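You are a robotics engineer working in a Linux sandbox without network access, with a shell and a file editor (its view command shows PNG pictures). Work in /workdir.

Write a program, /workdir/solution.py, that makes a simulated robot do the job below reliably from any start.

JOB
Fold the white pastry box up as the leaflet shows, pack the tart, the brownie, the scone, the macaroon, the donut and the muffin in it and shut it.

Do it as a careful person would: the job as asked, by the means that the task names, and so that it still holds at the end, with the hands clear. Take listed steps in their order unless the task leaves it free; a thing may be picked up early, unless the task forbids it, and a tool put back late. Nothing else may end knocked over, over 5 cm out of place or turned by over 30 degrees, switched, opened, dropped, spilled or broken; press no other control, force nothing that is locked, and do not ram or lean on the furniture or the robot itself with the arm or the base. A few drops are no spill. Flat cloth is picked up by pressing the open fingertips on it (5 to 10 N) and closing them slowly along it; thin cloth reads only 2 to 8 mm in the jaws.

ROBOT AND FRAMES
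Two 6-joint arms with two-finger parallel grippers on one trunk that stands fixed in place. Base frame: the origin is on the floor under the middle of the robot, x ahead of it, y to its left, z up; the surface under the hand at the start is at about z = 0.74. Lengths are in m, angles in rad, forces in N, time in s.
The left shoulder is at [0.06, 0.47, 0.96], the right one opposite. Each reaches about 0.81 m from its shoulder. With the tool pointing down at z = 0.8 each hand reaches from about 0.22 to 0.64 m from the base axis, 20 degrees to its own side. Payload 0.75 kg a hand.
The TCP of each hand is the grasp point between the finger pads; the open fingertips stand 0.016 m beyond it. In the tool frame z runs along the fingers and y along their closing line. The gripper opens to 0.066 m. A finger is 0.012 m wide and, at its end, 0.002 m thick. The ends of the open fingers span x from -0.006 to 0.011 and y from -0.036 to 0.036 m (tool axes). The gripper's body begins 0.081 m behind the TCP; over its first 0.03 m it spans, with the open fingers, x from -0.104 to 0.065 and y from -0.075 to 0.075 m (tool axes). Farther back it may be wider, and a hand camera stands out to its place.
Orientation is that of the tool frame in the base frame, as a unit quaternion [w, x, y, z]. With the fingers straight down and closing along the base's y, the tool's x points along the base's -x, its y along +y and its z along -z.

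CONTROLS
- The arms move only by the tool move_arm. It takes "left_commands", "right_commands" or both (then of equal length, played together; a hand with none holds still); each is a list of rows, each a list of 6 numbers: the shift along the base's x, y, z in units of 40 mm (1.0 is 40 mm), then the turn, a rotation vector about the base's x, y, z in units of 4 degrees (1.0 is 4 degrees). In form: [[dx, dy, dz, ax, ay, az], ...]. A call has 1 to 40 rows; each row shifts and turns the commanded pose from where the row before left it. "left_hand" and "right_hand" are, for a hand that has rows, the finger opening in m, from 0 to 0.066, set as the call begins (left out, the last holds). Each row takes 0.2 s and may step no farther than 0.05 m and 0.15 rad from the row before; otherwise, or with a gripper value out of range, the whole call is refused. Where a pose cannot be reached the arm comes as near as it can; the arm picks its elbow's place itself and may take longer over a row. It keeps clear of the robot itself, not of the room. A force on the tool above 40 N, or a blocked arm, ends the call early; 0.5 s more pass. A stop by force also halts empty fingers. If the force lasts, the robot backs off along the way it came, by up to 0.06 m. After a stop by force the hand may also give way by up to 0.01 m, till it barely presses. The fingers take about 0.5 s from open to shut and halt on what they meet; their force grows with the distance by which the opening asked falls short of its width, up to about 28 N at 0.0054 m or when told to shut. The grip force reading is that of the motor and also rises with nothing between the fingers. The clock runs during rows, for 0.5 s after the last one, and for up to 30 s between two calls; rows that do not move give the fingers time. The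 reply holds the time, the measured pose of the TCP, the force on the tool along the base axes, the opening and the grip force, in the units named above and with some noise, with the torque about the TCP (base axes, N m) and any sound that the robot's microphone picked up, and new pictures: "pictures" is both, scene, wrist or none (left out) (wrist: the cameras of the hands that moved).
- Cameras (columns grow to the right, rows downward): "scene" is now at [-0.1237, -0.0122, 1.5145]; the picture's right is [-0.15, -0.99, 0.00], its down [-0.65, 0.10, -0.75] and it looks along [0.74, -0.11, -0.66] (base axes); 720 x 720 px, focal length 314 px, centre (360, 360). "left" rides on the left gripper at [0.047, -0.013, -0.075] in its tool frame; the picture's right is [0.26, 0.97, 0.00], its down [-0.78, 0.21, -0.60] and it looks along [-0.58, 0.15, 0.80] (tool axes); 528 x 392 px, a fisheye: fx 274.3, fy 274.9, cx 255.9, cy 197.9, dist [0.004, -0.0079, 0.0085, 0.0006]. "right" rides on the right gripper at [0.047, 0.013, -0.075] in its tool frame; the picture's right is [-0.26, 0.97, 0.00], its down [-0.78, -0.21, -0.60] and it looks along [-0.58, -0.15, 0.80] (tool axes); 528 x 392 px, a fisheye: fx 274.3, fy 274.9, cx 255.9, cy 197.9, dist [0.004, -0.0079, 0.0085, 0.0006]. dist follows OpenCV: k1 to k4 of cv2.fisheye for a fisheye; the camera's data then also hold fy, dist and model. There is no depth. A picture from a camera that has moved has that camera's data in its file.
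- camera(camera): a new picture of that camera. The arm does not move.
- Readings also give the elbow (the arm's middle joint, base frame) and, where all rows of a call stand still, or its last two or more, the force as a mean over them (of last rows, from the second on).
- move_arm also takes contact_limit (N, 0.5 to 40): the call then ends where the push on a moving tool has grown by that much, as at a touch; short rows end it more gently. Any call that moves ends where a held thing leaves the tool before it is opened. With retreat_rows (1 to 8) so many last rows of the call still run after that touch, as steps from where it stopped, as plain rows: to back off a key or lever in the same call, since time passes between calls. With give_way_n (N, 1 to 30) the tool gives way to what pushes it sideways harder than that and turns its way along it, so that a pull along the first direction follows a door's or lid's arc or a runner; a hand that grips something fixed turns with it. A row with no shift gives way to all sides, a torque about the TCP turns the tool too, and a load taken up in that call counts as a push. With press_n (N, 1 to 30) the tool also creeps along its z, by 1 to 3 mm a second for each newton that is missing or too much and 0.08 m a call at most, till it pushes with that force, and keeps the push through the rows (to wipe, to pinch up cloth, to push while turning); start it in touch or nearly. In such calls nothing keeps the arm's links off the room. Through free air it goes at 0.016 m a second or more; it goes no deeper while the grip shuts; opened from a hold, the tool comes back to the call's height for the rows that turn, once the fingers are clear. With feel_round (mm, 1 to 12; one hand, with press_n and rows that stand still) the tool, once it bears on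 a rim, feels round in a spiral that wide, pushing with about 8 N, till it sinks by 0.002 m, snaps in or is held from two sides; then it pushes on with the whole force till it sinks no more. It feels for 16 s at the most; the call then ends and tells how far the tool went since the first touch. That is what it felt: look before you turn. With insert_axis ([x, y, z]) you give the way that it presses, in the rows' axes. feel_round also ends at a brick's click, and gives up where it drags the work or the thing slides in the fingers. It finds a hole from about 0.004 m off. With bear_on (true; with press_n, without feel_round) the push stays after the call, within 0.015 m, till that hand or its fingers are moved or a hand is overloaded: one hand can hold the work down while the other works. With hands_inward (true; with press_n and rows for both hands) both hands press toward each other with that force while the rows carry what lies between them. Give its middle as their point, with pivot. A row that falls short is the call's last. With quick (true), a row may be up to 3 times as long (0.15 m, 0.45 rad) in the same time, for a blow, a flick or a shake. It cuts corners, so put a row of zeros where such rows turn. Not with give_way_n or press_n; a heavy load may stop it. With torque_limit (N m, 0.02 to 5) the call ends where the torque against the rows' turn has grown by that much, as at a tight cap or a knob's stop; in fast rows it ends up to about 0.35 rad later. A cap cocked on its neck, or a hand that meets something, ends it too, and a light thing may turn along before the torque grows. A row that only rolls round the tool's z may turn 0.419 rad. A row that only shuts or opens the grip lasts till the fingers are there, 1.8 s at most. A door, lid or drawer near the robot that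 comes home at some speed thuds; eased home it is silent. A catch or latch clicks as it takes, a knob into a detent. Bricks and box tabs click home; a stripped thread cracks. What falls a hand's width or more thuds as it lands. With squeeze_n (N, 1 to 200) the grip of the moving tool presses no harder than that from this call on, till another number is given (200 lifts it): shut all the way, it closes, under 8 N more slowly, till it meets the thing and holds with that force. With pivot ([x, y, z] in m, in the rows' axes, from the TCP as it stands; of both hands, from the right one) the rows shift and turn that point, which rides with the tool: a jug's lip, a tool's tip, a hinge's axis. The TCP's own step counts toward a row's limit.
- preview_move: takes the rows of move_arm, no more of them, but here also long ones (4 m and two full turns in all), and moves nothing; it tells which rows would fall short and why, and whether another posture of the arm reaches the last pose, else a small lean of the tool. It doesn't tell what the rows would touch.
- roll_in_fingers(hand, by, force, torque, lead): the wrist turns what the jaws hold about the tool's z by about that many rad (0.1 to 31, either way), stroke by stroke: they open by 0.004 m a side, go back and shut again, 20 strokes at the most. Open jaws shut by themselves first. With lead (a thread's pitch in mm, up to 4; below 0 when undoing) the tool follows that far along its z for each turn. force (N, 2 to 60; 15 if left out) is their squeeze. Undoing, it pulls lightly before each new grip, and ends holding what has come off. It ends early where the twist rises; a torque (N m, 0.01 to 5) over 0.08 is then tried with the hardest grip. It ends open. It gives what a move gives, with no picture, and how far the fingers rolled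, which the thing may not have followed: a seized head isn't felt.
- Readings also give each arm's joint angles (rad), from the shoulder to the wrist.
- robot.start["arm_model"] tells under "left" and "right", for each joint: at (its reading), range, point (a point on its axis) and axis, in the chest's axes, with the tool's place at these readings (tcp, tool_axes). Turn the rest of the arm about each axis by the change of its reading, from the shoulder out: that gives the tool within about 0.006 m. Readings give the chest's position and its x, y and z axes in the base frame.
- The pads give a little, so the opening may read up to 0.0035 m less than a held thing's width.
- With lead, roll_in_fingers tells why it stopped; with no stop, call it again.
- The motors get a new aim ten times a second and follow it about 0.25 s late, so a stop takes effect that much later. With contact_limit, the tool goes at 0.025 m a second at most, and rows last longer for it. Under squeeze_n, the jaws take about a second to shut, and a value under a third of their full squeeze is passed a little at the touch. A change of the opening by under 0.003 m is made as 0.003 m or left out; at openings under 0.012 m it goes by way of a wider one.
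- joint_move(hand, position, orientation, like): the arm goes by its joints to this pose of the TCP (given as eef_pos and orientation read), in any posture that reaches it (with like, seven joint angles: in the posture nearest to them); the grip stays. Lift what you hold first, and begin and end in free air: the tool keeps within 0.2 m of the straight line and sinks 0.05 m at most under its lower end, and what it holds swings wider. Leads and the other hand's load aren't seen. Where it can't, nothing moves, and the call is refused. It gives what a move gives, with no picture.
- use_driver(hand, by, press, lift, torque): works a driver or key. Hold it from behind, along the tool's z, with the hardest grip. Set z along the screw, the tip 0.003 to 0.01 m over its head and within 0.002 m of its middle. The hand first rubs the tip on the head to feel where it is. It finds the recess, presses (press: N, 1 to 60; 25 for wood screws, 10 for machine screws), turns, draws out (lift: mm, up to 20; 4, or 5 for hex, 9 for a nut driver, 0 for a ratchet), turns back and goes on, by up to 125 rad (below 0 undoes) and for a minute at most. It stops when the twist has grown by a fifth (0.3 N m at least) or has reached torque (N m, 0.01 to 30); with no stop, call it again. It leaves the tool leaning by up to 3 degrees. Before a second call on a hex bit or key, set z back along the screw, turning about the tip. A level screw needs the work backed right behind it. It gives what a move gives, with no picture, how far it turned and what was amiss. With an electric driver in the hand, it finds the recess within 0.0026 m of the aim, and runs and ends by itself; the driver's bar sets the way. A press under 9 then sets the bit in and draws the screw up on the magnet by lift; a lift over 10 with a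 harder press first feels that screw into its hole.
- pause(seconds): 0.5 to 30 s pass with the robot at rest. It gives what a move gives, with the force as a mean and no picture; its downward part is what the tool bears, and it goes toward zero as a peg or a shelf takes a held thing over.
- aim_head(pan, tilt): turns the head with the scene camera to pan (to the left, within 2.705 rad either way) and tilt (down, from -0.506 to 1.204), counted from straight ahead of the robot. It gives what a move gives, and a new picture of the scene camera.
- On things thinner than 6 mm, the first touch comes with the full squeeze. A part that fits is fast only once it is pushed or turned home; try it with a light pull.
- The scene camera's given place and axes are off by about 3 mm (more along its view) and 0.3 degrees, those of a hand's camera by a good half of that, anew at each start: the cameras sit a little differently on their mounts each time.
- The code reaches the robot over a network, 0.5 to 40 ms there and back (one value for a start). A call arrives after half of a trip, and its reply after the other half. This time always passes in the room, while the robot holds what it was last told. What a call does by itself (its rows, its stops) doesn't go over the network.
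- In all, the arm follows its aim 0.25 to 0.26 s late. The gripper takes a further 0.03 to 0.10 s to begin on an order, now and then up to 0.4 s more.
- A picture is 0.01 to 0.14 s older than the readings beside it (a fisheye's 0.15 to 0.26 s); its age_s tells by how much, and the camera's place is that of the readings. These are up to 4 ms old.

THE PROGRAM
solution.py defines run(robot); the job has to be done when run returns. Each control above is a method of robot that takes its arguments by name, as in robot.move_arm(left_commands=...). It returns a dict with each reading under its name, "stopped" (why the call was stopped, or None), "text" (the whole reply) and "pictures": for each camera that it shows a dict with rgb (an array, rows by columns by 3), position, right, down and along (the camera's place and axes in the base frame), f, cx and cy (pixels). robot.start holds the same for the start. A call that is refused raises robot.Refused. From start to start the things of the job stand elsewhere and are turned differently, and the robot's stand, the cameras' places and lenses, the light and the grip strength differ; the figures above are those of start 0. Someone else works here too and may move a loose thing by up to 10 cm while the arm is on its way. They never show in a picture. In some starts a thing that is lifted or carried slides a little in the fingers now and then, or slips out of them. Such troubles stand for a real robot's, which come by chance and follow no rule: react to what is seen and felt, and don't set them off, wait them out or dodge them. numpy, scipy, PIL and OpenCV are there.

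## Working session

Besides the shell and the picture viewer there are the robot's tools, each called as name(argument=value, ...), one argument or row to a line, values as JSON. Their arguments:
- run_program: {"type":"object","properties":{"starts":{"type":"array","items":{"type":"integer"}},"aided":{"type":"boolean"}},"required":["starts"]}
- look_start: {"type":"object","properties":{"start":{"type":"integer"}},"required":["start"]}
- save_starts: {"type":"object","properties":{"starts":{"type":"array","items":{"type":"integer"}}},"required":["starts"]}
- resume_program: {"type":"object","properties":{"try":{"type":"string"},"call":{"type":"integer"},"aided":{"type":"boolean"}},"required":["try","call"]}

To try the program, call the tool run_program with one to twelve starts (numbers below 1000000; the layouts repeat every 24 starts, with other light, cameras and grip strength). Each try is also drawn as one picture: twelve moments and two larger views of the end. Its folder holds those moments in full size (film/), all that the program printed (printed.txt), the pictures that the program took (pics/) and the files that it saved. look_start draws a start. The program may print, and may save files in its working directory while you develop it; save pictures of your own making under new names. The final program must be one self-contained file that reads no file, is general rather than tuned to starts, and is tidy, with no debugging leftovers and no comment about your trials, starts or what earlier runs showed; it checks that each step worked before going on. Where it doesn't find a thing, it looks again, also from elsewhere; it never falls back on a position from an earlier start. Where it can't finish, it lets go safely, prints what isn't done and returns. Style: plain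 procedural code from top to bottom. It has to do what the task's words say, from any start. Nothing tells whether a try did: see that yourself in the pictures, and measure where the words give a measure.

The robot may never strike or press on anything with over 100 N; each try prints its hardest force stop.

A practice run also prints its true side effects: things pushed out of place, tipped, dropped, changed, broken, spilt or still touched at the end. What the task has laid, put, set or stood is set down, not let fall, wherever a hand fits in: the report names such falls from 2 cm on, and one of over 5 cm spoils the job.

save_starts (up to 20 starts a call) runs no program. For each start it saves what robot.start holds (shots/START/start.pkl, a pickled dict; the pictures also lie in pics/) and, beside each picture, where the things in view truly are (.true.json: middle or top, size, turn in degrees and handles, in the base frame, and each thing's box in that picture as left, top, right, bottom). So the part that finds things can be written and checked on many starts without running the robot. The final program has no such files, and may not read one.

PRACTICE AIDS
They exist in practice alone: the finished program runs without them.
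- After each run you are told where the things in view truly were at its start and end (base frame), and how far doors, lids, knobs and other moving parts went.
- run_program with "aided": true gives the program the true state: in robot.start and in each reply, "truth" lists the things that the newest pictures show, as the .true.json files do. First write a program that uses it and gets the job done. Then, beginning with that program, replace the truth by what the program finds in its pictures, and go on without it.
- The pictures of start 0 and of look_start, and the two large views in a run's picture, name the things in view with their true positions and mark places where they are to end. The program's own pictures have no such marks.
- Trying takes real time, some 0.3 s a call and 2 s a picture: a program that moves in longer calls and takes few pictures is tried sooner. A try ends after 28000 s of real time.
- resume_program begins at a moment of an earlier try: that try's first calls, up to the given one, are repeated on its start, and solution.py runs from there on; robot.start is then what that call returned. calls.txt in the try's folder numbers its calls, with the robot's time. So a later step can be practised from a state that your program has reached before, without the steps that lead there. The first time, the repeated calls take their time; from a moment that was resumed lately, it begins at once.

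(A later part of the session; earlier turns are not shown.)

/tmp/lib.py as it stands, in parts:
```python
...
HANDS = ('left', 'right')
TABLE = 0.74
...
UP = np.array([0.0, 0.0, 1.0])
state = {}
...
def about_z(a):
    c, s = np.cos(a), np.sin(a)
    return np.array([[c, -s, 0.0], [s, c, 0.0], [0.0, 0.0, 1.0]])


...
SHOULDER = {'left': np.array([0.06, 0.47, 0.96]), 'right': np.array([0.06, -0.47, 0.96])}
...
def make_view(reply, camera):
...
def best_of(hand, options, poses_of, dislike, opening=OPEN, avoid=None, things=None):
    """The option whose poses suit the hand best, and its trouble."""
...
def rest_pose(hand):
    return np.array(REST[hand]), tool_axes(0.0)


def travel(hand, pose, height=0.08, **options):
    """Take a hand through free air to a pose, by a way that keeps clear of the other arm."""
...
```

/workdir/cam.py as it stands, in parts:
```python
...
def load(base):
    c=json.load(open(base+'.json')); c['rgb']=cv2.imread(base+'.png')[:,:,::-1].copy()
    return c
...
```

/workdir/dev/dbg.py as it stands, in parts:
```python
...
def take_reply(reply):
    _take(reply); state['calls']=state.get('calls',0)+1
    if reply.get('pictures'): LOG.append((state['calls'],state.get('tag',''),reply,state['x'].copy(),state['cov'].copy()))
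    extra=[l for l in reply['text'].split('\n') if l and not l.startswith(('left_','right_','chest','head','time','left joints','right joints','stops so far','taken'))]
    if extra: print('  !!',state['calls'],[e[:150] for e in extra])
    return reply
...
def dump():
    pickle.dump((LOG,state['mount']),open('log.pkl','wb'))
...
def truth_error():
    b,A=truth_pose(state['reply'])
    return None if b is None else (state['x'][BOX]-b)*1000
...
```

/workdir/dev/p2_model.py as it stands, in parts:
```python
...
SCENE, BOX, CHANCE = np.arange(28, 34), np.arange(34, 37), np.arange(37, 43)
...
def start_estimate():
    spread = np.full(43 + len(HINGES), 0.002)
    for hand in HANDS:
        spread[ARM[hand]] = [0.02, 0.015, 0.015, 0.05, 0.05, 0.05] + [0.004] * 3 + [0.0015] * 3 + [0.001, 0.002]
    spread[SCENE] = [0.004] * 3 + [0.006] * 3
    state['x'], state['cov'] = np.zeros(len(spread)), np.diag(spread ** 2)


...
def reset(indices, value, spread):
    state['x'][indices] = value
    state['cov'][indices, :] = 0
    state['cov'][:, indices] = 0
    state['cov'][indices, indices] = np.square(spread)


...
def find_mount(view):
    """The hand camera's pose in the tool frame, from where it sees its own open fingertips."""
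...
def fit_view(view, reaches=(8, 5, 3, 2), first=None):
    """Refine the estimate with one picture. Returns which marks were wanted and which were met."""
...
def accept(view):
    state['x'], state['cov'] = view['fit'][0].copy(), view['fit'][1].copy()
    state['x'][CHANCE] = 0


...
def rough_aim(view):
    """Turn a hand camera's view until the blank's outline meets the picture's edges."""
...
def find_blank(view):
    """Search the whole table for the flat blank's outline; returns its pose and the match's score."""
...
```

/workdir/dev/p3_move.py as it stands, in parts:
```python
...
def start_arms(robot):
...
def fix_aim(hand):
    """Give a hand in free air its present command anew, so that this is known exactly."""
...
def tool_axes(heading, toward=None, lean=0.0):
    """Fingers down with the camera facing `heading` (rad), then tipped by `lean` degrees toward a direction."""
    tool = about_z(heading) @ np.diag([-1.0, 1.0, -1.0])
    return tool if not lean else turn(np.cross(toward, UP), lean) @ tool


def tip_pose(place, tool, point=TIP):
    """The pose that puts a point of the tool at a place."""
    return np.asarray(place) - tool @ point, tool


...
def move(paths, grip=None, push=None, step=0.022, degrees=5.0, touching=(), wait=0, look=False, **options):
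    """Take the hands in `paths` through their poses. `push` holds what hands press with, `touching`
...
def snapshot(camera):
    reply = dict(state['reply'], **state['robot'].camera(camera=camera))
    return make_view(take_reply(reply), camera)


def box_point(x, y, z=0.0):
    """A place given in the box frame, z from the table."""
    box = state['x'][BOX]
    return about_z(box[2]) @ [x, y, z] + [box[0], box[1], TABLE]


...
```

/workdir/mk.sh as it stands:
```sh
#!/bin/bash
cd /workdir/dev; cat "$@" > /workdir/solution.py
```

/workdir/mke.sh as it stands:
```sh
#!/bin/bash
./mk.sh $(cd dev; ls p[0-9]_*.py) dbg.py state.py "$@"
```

View /workdir/pics/top0.png

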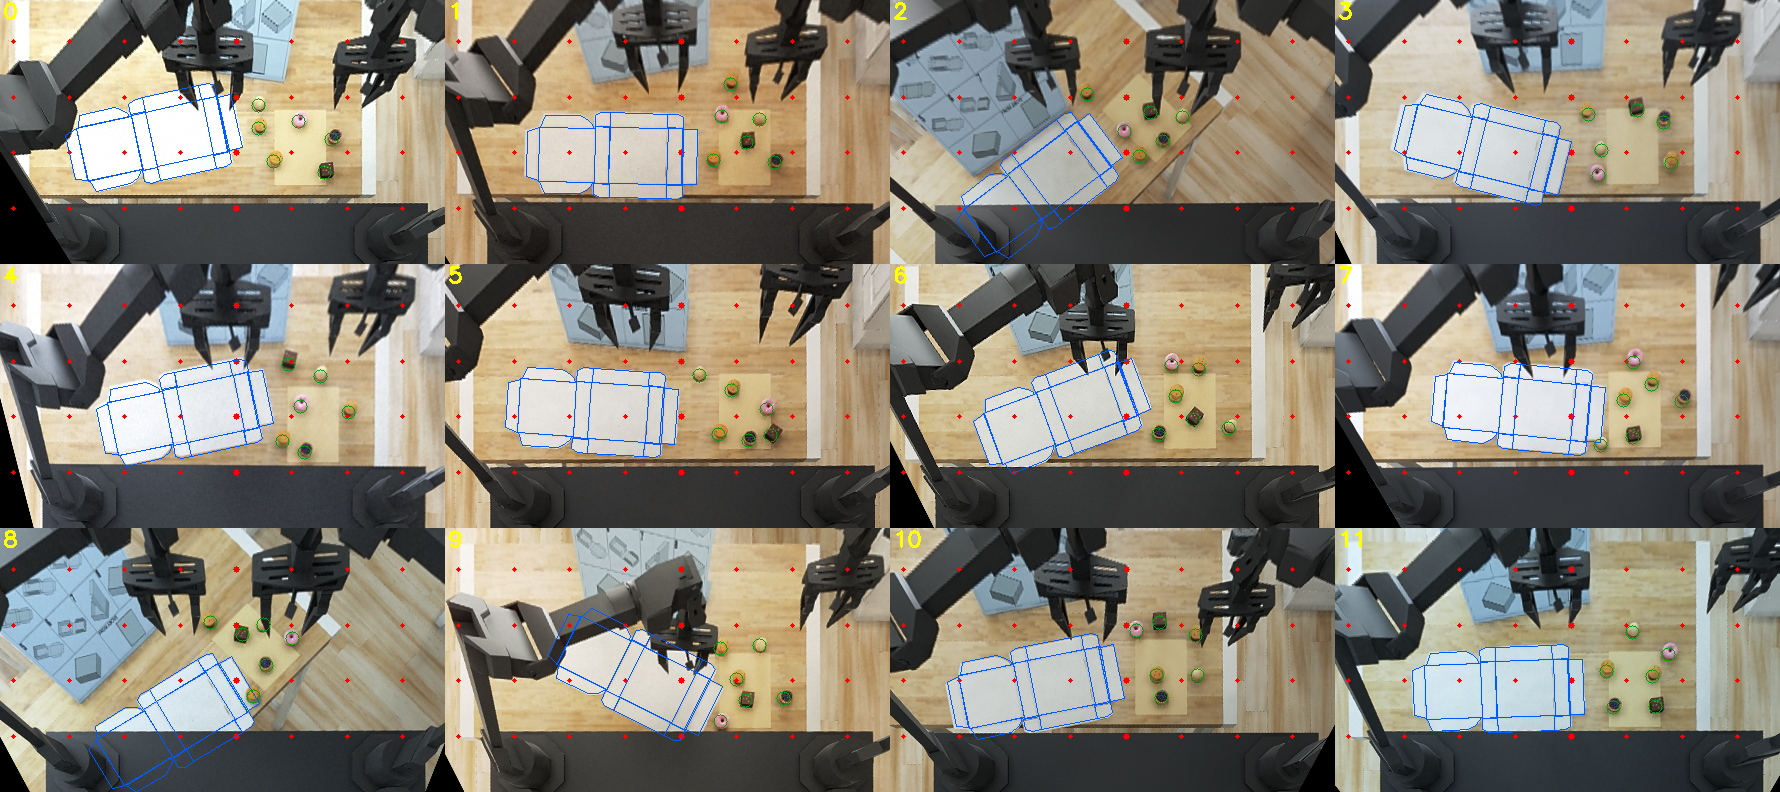

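View /workdir/pics/top1.png

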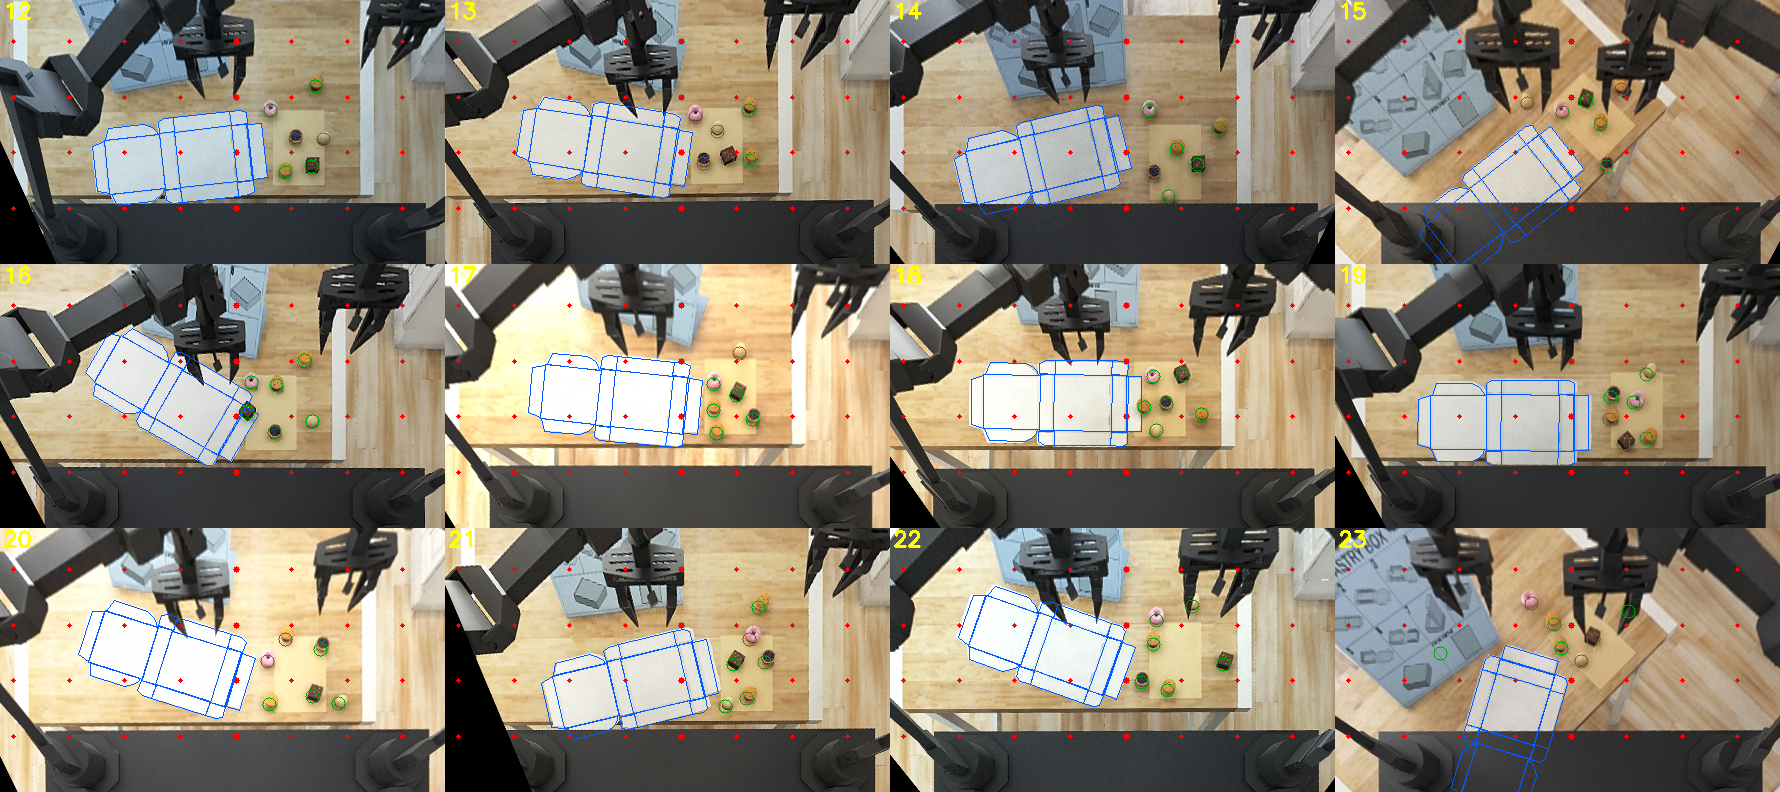

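```bash
cd /workdir && cat top.py; ls runs | tail -5; ls runs/073_start5 | head -30; tail -3 runs/073_start5/calls.txt | cut -c1-300; du -sh runs; df -h . | tail -1; python -c "
import json
print(json.dumps(json.load(open('shots/5/pics/000_scene.true.json')))[:2500])"; ls shots/5/pics
```

```text
import pickle,numpy as np,cv2,json,sys
exec(open('dev/p1_core.py').read()); exec(open('dev/p2_model.py').read())
TP=pickle.load(open('true_pose.pkl','rb'))
def top(s,cell=0.0036):
    r=pickle.load(open(f'shots/{s}/start.pkl','rb')); v=make_view(r,'scene')
    xs=np.arange(0.95,0.0,-cell); ys=np.arange(0.85,-0.75,-cell)
    P=np.dstack([*np.meshgrid(xs,ys,indexing='ij'),np.full((len(xs),len(ys)),TABLE)])
    px=to_pixels(v,P).astype(np.float32)
    im=cv2.remap(r['pictures']['scene']['rgb'],px[...,0],px[...,1],cv2.INTER_LINEAR)
    f=lambda x,y:(int((0.85-y)/cell),int((0.95-x)/cell))
    for x in (0.2,0.4,0.6,0.8):
        for y in np.arange(-0.6,0.81,0.2): cv2.circle(im,f(x,y),2 if abs(y)>0.01 else 3,(255,0,0),-1)
    fr=panel_frames(np.array(TP[s]),np.zeros(14))
    for n,(R,t) in fr.items():
        pts=np.array([f(*(R@[a,b,0]+t)[:2]) for a,b in PANELS[n][3]]); cv2.polylines(im,[pts],True,(0,90,255),1)
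    for t in json.load(open(f'shots/{s}/pics/000_scene.true.json'))['things']:
        if 'box' not in t['name']: cv2.circle(im,f(*t['centre'][:2]),7,(0,160,0),1)
    cv2.putText(im,str(s),(3,18),0,0.7,(255,255,0),2)
    return im
if __name__=='__main__':
    for k,rng in enumerate((range(12),range(12,24))):
        ims=[top(s) for s in rng]
        cv2.imwrite(f'pics/top{k}.png',np.vstack([np.hstack(ims[i:i+4]) for i in (0,4,8)])[...,::-1])
069_start5
070_start5
071_start5
072_start5
073_start5
calls.txt
film
film.png
pics
printed.txt
solution.py
state_366.pkl
state_378.pkl
state_385.pkl
state_394.pkl
408 697.2 s camera
409 717.7 s pause
410 717.8 s camera
1.3G	runs
/dev/vda        252G  2.7G   79G   4% /
{"time_s": 0.0, "things": [{"name": "white pastry box", "centre": [0.415, 0.226, 0.741], "size": [0.202, 0.209, 0.002], "yaw": -4.0, "tilt": 0, "foot_top_z": [0.74, 0.742], "box": [270, 284, 344, 339]}, {"name": "tart", "centre": [0.314, -0.241, 0.751], "size": [0.05, 0.049, 0.021], "yaw": -155.0, "tilt": 0, "foot_top_z": [0.74, 0.761], "box": [444, 335, 460, 351]}, {"name": "white pastry box inside", "top": [0.415, 0.227, 0.742], "size": [0.176, 0.176], "yaw": -4.0}, {"name": "brownie", "centre": [0.333, -0.323, 0.751], "size": [0.046, 0.044, 0.022], "yaw": -35.0, "tilt": 0, "foot_top_z": [0.74, 0.761], "box": [467, 330, 488, 350]}, {"name": "scone", "centre": [0.337, -0.135, 0.753], "size": [0.049, 0.048, 0.027], "yaw": -80.0, "tilt": 0, "foot_top_z": [0.74, 0.767], "box": [409, 327, 426, 343]}, {"name": "macaroon", "centre": [0.547, -0.065, 0.754], "size": [0.042, 0.041, 0.028], "yaw": -7.0, "tilt": 0, "foot_top_z": [0.74, 0.768], "box": [390, 278, 402, 290]}, {"name": "donut", "centre": [0.428, -0.306, 0.75], "size": [0.054, 0.051, 0.02], "yaw": 150.0, "tilt": 0, "foot_top_z":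 [0.74, 0.76], "box": [461, 308, 477, 323]}, {"name": "muffin", "centre": [0.493, -0.182, 0.755], "size": [0.048, 0.046, 0.03], "yaw": 65.0, "tilt": 0, "foot_top_z": [0.74, 0.77], "box": [424, 290, 438, 303]}, {"name": "white pastry box left front ear", "centre": [0.28, 0.103, 0.741], "handles": [[0.289, 0.08, 0.741]], "moves": "turns", "axis": [-1.0, 0.07, 0.0], "pivot": [0.281, 0.132, 0.741], "now": -0.0, "shut_open": [90.0, 0.0], "box": [330, 340, 351, 355]}, {"name": "white pastry box front wall", "centre": [0.406, 0.095, 0.741], "moves": "turns", "axis": [-1.0, 0.07, 0.0], "pivot": [0.408, 0.121, 0.741], "now": -0.0, "shut_open": [90.0, 0.0], "box": [334, 290, 359, 342]}, {"name": "white pastry box wall top", "centre": [0.405, 0.067, 0.741], "moves": "turns", "axis": [-1.0, 0.07, 0.0], "pivot": [0.405, 0.07, 0.741], "now": -0.0, "shut_open": [90.0, 0.0], "box": [350, 293, 360, 341]}, {"name": "white pastry box inner wall", "centre": [0.403, 0.039, 0.741], "handles": [[0.401, 0.021, 0.741]], "moves": "turns", "axis": [-1.0, 0.07, 0.0], "pivot": [0.404, 0.065, 0.741], "now": -0.0, "shut_open": [90.0, 0.0], "box": [351, 293, 375, 342]}, {"name": "white pastry box left side", "centre": [0.288, 0.234, 0.741], "moves": "turns", "axis": [0.07, 1.0, 0.0], "pivot": [0.315, 0.233, 0.741], "now": 0.0, "shut_open": [90.0, 0.0], "box": [266, 331, 333, 353]}, {"name": "white pastry box rig
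000_left.json
000_left.png
000_left.true.json
000_right.json
000_right.png
000_right.true.json
000_scene.json
000_scene.png
000_scene.true.json
```

save_starts(
  starts=[24,25,26,27,28,30,31,32,33,34,35,36,37,38,39,40,41,42,43,47],
)

```text
shots/24: start.pkl, pics/000_scene.true.json, pics/000_right.true.json, pics/000_left.true.json
shots/25: start.pkl, pics/000_scene.true.json, pics/000_right.true.json, pics/000_left.true.json
shots/26: start.pkl, pics/000_scene.true.json, pics/000_right.true.json, pics/000_left.true.json
shots/27: start.pkl, pics/000_scene.true.json, pics/000_right.true.json, pics/000_left.true.json
shots/28: start.pkl, pics/000_scene.true.json, pics/000_right.true.json, pics/000_left.true.json
shots/30: start.pkl, pics/000_scene.true.json, pics/000_right.true.json, pics/000_left.true.json
shots/31: start.pkl, pics/000_scene.true.json, pics/000_right.true.json, pics/000_left.true.json
shots/32: start.pkl, pics/000_scene.true.json, pics/000_right.true.json, pics/000_left.true.json
shots/33: start.pkl, pics/000_scene.true.json, pics/000_right.true.json, pics/000_left.true.json
shots/34: start.pkl, pics/000_scene.true.json, pics/000_right.true.json, pics/000_left.true.json
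shots/35: start.pkl, pics/000_scene.true.json, pics/000_right.true.json, pics/000_left.true.json
shots/36: start.pkl, pics/000_scene.true.json, pics/000_right.true.json, pics/000_left.true.json
shots/37: start.pkl, pics/000_scene.true.json, pics/000_right.true.json, pics/000_left.true.json
shots/38: start.pkl, pics/000_scene.true.json, pics/000_right.true.json, pics/000_left.true.json
shots/39: start.pkl, pics/000_scene.true.json, pics/000_right.true.json, pics/000_left.true.json
shots/40: start.pkl, pics/000_scene.true.json, pics/000_right.true.json, pics/000_left.true.json
shots/41: start.pkl, pics/000_scene.true.json, pics/000_right.true.json, pics/000_left.true.json
shots/42: start.pkl, pics/000_scene.true.json, pics/000_right.true.json, pics/000_left.true.json
shots/43: start.pkl, pics/000_scene.true.json, pics/000_right.true.json, pics/000_left.true.json
shots/47: start.pkl, pics/000_scene.true.json, pics/000_right.true.json, pics/000_left.true.json
```

```bash
cd /workdir && ls runs/073_start5/pics | head -8; ls runs/073_start5/pics | wc -l; python -c "
import pickle,numpy as np
r=pickle.load(open('shots/5/start.pkl','rb'))
for j in r['arm_model']['left']['joints'] if 'joints' in r['arm_model']['left'] else []: print(j)
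print(r['arm_model']['left'].keys() if hasattr(r['arm_model']['left'],'keys') else r['arm_model']['left'])
for s in range(24):
    r=pickle.load(open(f'shots/{s}/start.pkl','rb')); print(s,r['head pan, tilt'],np.round(r['pictures']['scene']['position'],3),round(r['pictures']['scene']['f']),end='; ')
"
```

```text
370_scene.json
370_scene.png
371_scene.json
371_scene.png
372_left.json
372_left.png
373_left.json
373_left.png
118
dict_keys(['at', 'range', 'point', 'axis', 'slides', 'tcp', 'tool_axes'])
0 [-0.147, 0.719] [-0.124 -0.012  1.514] 314; 1 [-0.101, 0.955] [-0.135 -0.007  1.496] 274; 2 [0.106, 0.909] [-0.132  0.008  1.499] 286; 3 [-0.157, 0.986] [-0.137 -0.011  1.494] 281; 4 [-0.326, 1.035] [-0.143 -0.022  1.49 ] 281; 5 [0.082, 1.096] [-0.144  0.005  1.486] 274; 6 [-0.061, 0.972] [-0.136 -0.004  1.495] 346; 7 [-0.157, 0.77] [-0.126 -0.013  1.51 ] 314; 8 [0.058, 1.073] [-0.142  0.004  1.488] 368; 9 [-0.052, 1.035] [-0.14  -0.004  1.49 ] 317; 10 [0.208, 0.784] [-0.127  0.017  1.509] 300; 11 [0.077, 0.911] [-0.132  0.006  1.499] 320; 12 [-0.19, 0.894] [-0.133 -0.014  1.5  ] 318; 13 [-0.028, 0.972] [-0.136 -0.002  1.495] 292; 14 [0.106, 0.923] [-0.133  0.008  1.498] 344; 15 [0.199, 0.871] [-0.132  0.015  1.502] 282; 16 [-0.086, 0.929] [-0.133 -0.006  1.498] 336; 17 [-0.065, 0.96] [-0.135 -0.005  1.496] 291; 18 [-0.086, 0.77] [-0.125 -0.007  1.51 ] 308; 19 [-0.079, 0.894] [-0.131 -0.006  1.5  ] 340; 20 [-0.084, 1.037] [-0.14  -0.006  1.49 ] 307; 21 [-0.182, 0.829] [-0.129 -0.014  1.506] 372; 22 [0.019, 0.813] [-0.127  0.002  1.507] 320; 23 [0.063, 0.883] [-0.131  0.005  1.501] 281; 
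```

```bash
cd /workdir && cp -r dev dev_old && grep -h -i "left the tool\|left the" runs/0[45]*/printed.txt | cut -c1-330 | sort | uniq | head -3; python -c "
import pickle
r=pickle.load(open('shots/5/start.pkl','rb')); print(r['arm_model']['left']['range'], r['arm_model']['right']['range'])"
cat > dev/e28.py <<'E'
def view_pose(hand, place, swing, lean, height):
    away = place - SHOULDER[hand]
    heading = np.arctan2(away[1], away[0]) + np.radians(swing)
    way = about_z(heading)[:, 0]
    tool = tool_axes(heading, way, lean)
    return tip_pose(place + height * (UP - way * np.tan(np.radians(26 + lean))), tool, state['mount'][hand][0])
VIEWS={'left':((0.08,-10,-10,0.26),(-0.05,-45,15,0.2),(0.0,35,-10,0.2),(0.12,20,5,0.2)),'right':((-0.08,20,15,0.24),(-0.1,-20,25,0.19),(-0.12,45,25,0.18))}
def run(robot):
    start_estimate(); start_arms(robot); state['calls']=0
    V={c:make_view(robot.start,c) for c in robot.start['pictures']}
    state['mount']={h:find_mount(V[h]) for h in HANDS}
    for h in HANDS: fix_aim(h)
    move({h:[rest_pose(h)] for h in HANDS},step=0.04)
    state['tag']='survey0'; snapshot('scene')
    state['tag']='survey'; v=make_view(take_reply(dict(state['reply'],**robot.aim_head(pan=0.1,tilt=0.55))),'scene')
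    truth=[t for t in state['reply']['truth'] if 'box' not in t['name'] and 'leaflet' not in t['name']]
    pose,sc=find_blank(v); reset(BOX,pose,[0.02,0.02,0.05])
    print(fit_view(v,(4,3,2,2))); accept(v); print(truth_error())
    state['tag']='cal'
    for hand in HANDS:
        for k,(y,swing,lean,ht) in enumerate(VIEWS[hand]):
            f=lambda part,more:[view_pose(hand,box_point(0,y),swing*part,lean+more,ht)]
            option,trouble=best_of(hand,product((1,0.6,0.2),(0,10,20,30)),f,lambda part,more:1-part+more/40)
            travel(hand,f(*option)[0],height=0.09,look=True)
            v=make_view(state['reply'],hand)
            fit=fit_view(v,(12,8,5,3,2),rough_aim(v) if k==0 else None); accept(v); print(hand,option,'%.2f'%trouble,'%d %.2f'%fit)
        if hand=='left': travel(hand,rest_pose(hand))
    for t in truth:
        p=np.array(t['centre']); hand='right'; away=p-SHOULDER[hand]; hd=np.arctan2(away[1],away[0])
        f=lambda lean:[tip_pose([p[0],p[1],TABLE+z],tool_axes(hd,about_z(hd)[:,0],lean)) for z in (0.005,0.09)]
        option,trouble=best_of(hand,[(l,) for l in range(0,51,5)],f,lambda l:(l/60)**2)
        print(t['name'],option,'%.2f'%trouble)
        if trouble>1: continue
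        tcp,tool=f(*option)[0]
        for d in (0.1,0.05):
            state['tag']='%s %.2f'%(t['name'],d)
            (travel(hand,(tcp-d*tool[:,2],tool),height=0.06,look=True) if d>0.06 else move({hand:[(tcp-d*tool[:,2],tool)]},look=True))
    dump()
    print(' '*3500)
E
./mke.sh e28.py
```

```text
  !! 235 ['stopped in row 2 (right hand): the held thing left the tool; the commanded pose is now the measured one']
  !! 256 ['stopped in row 2 (right hand): the held thing left the tool; the commanded pose is now the measured one']
  !! 259 ['stopped in row 2 (right hand): the held thing left the tool; the commanded pose is now the measured one']
[[-3.05433, 3.05433], [-1.81514, 1.22173], [0.0, 0.0], [0.03491, 3.10669], [-3.05433, 3.05433], [-1.8326, 2.19911], [-3.05433, 3.05433]] [[-3.05433, 3.05433], [-1.81514, 1.22173], [0.0, 0.0], [0.03491, 3.10669], [-3.05433, 3.05433], [-1.8326, 2.19911], [-3.05433, 3.05433]]
```

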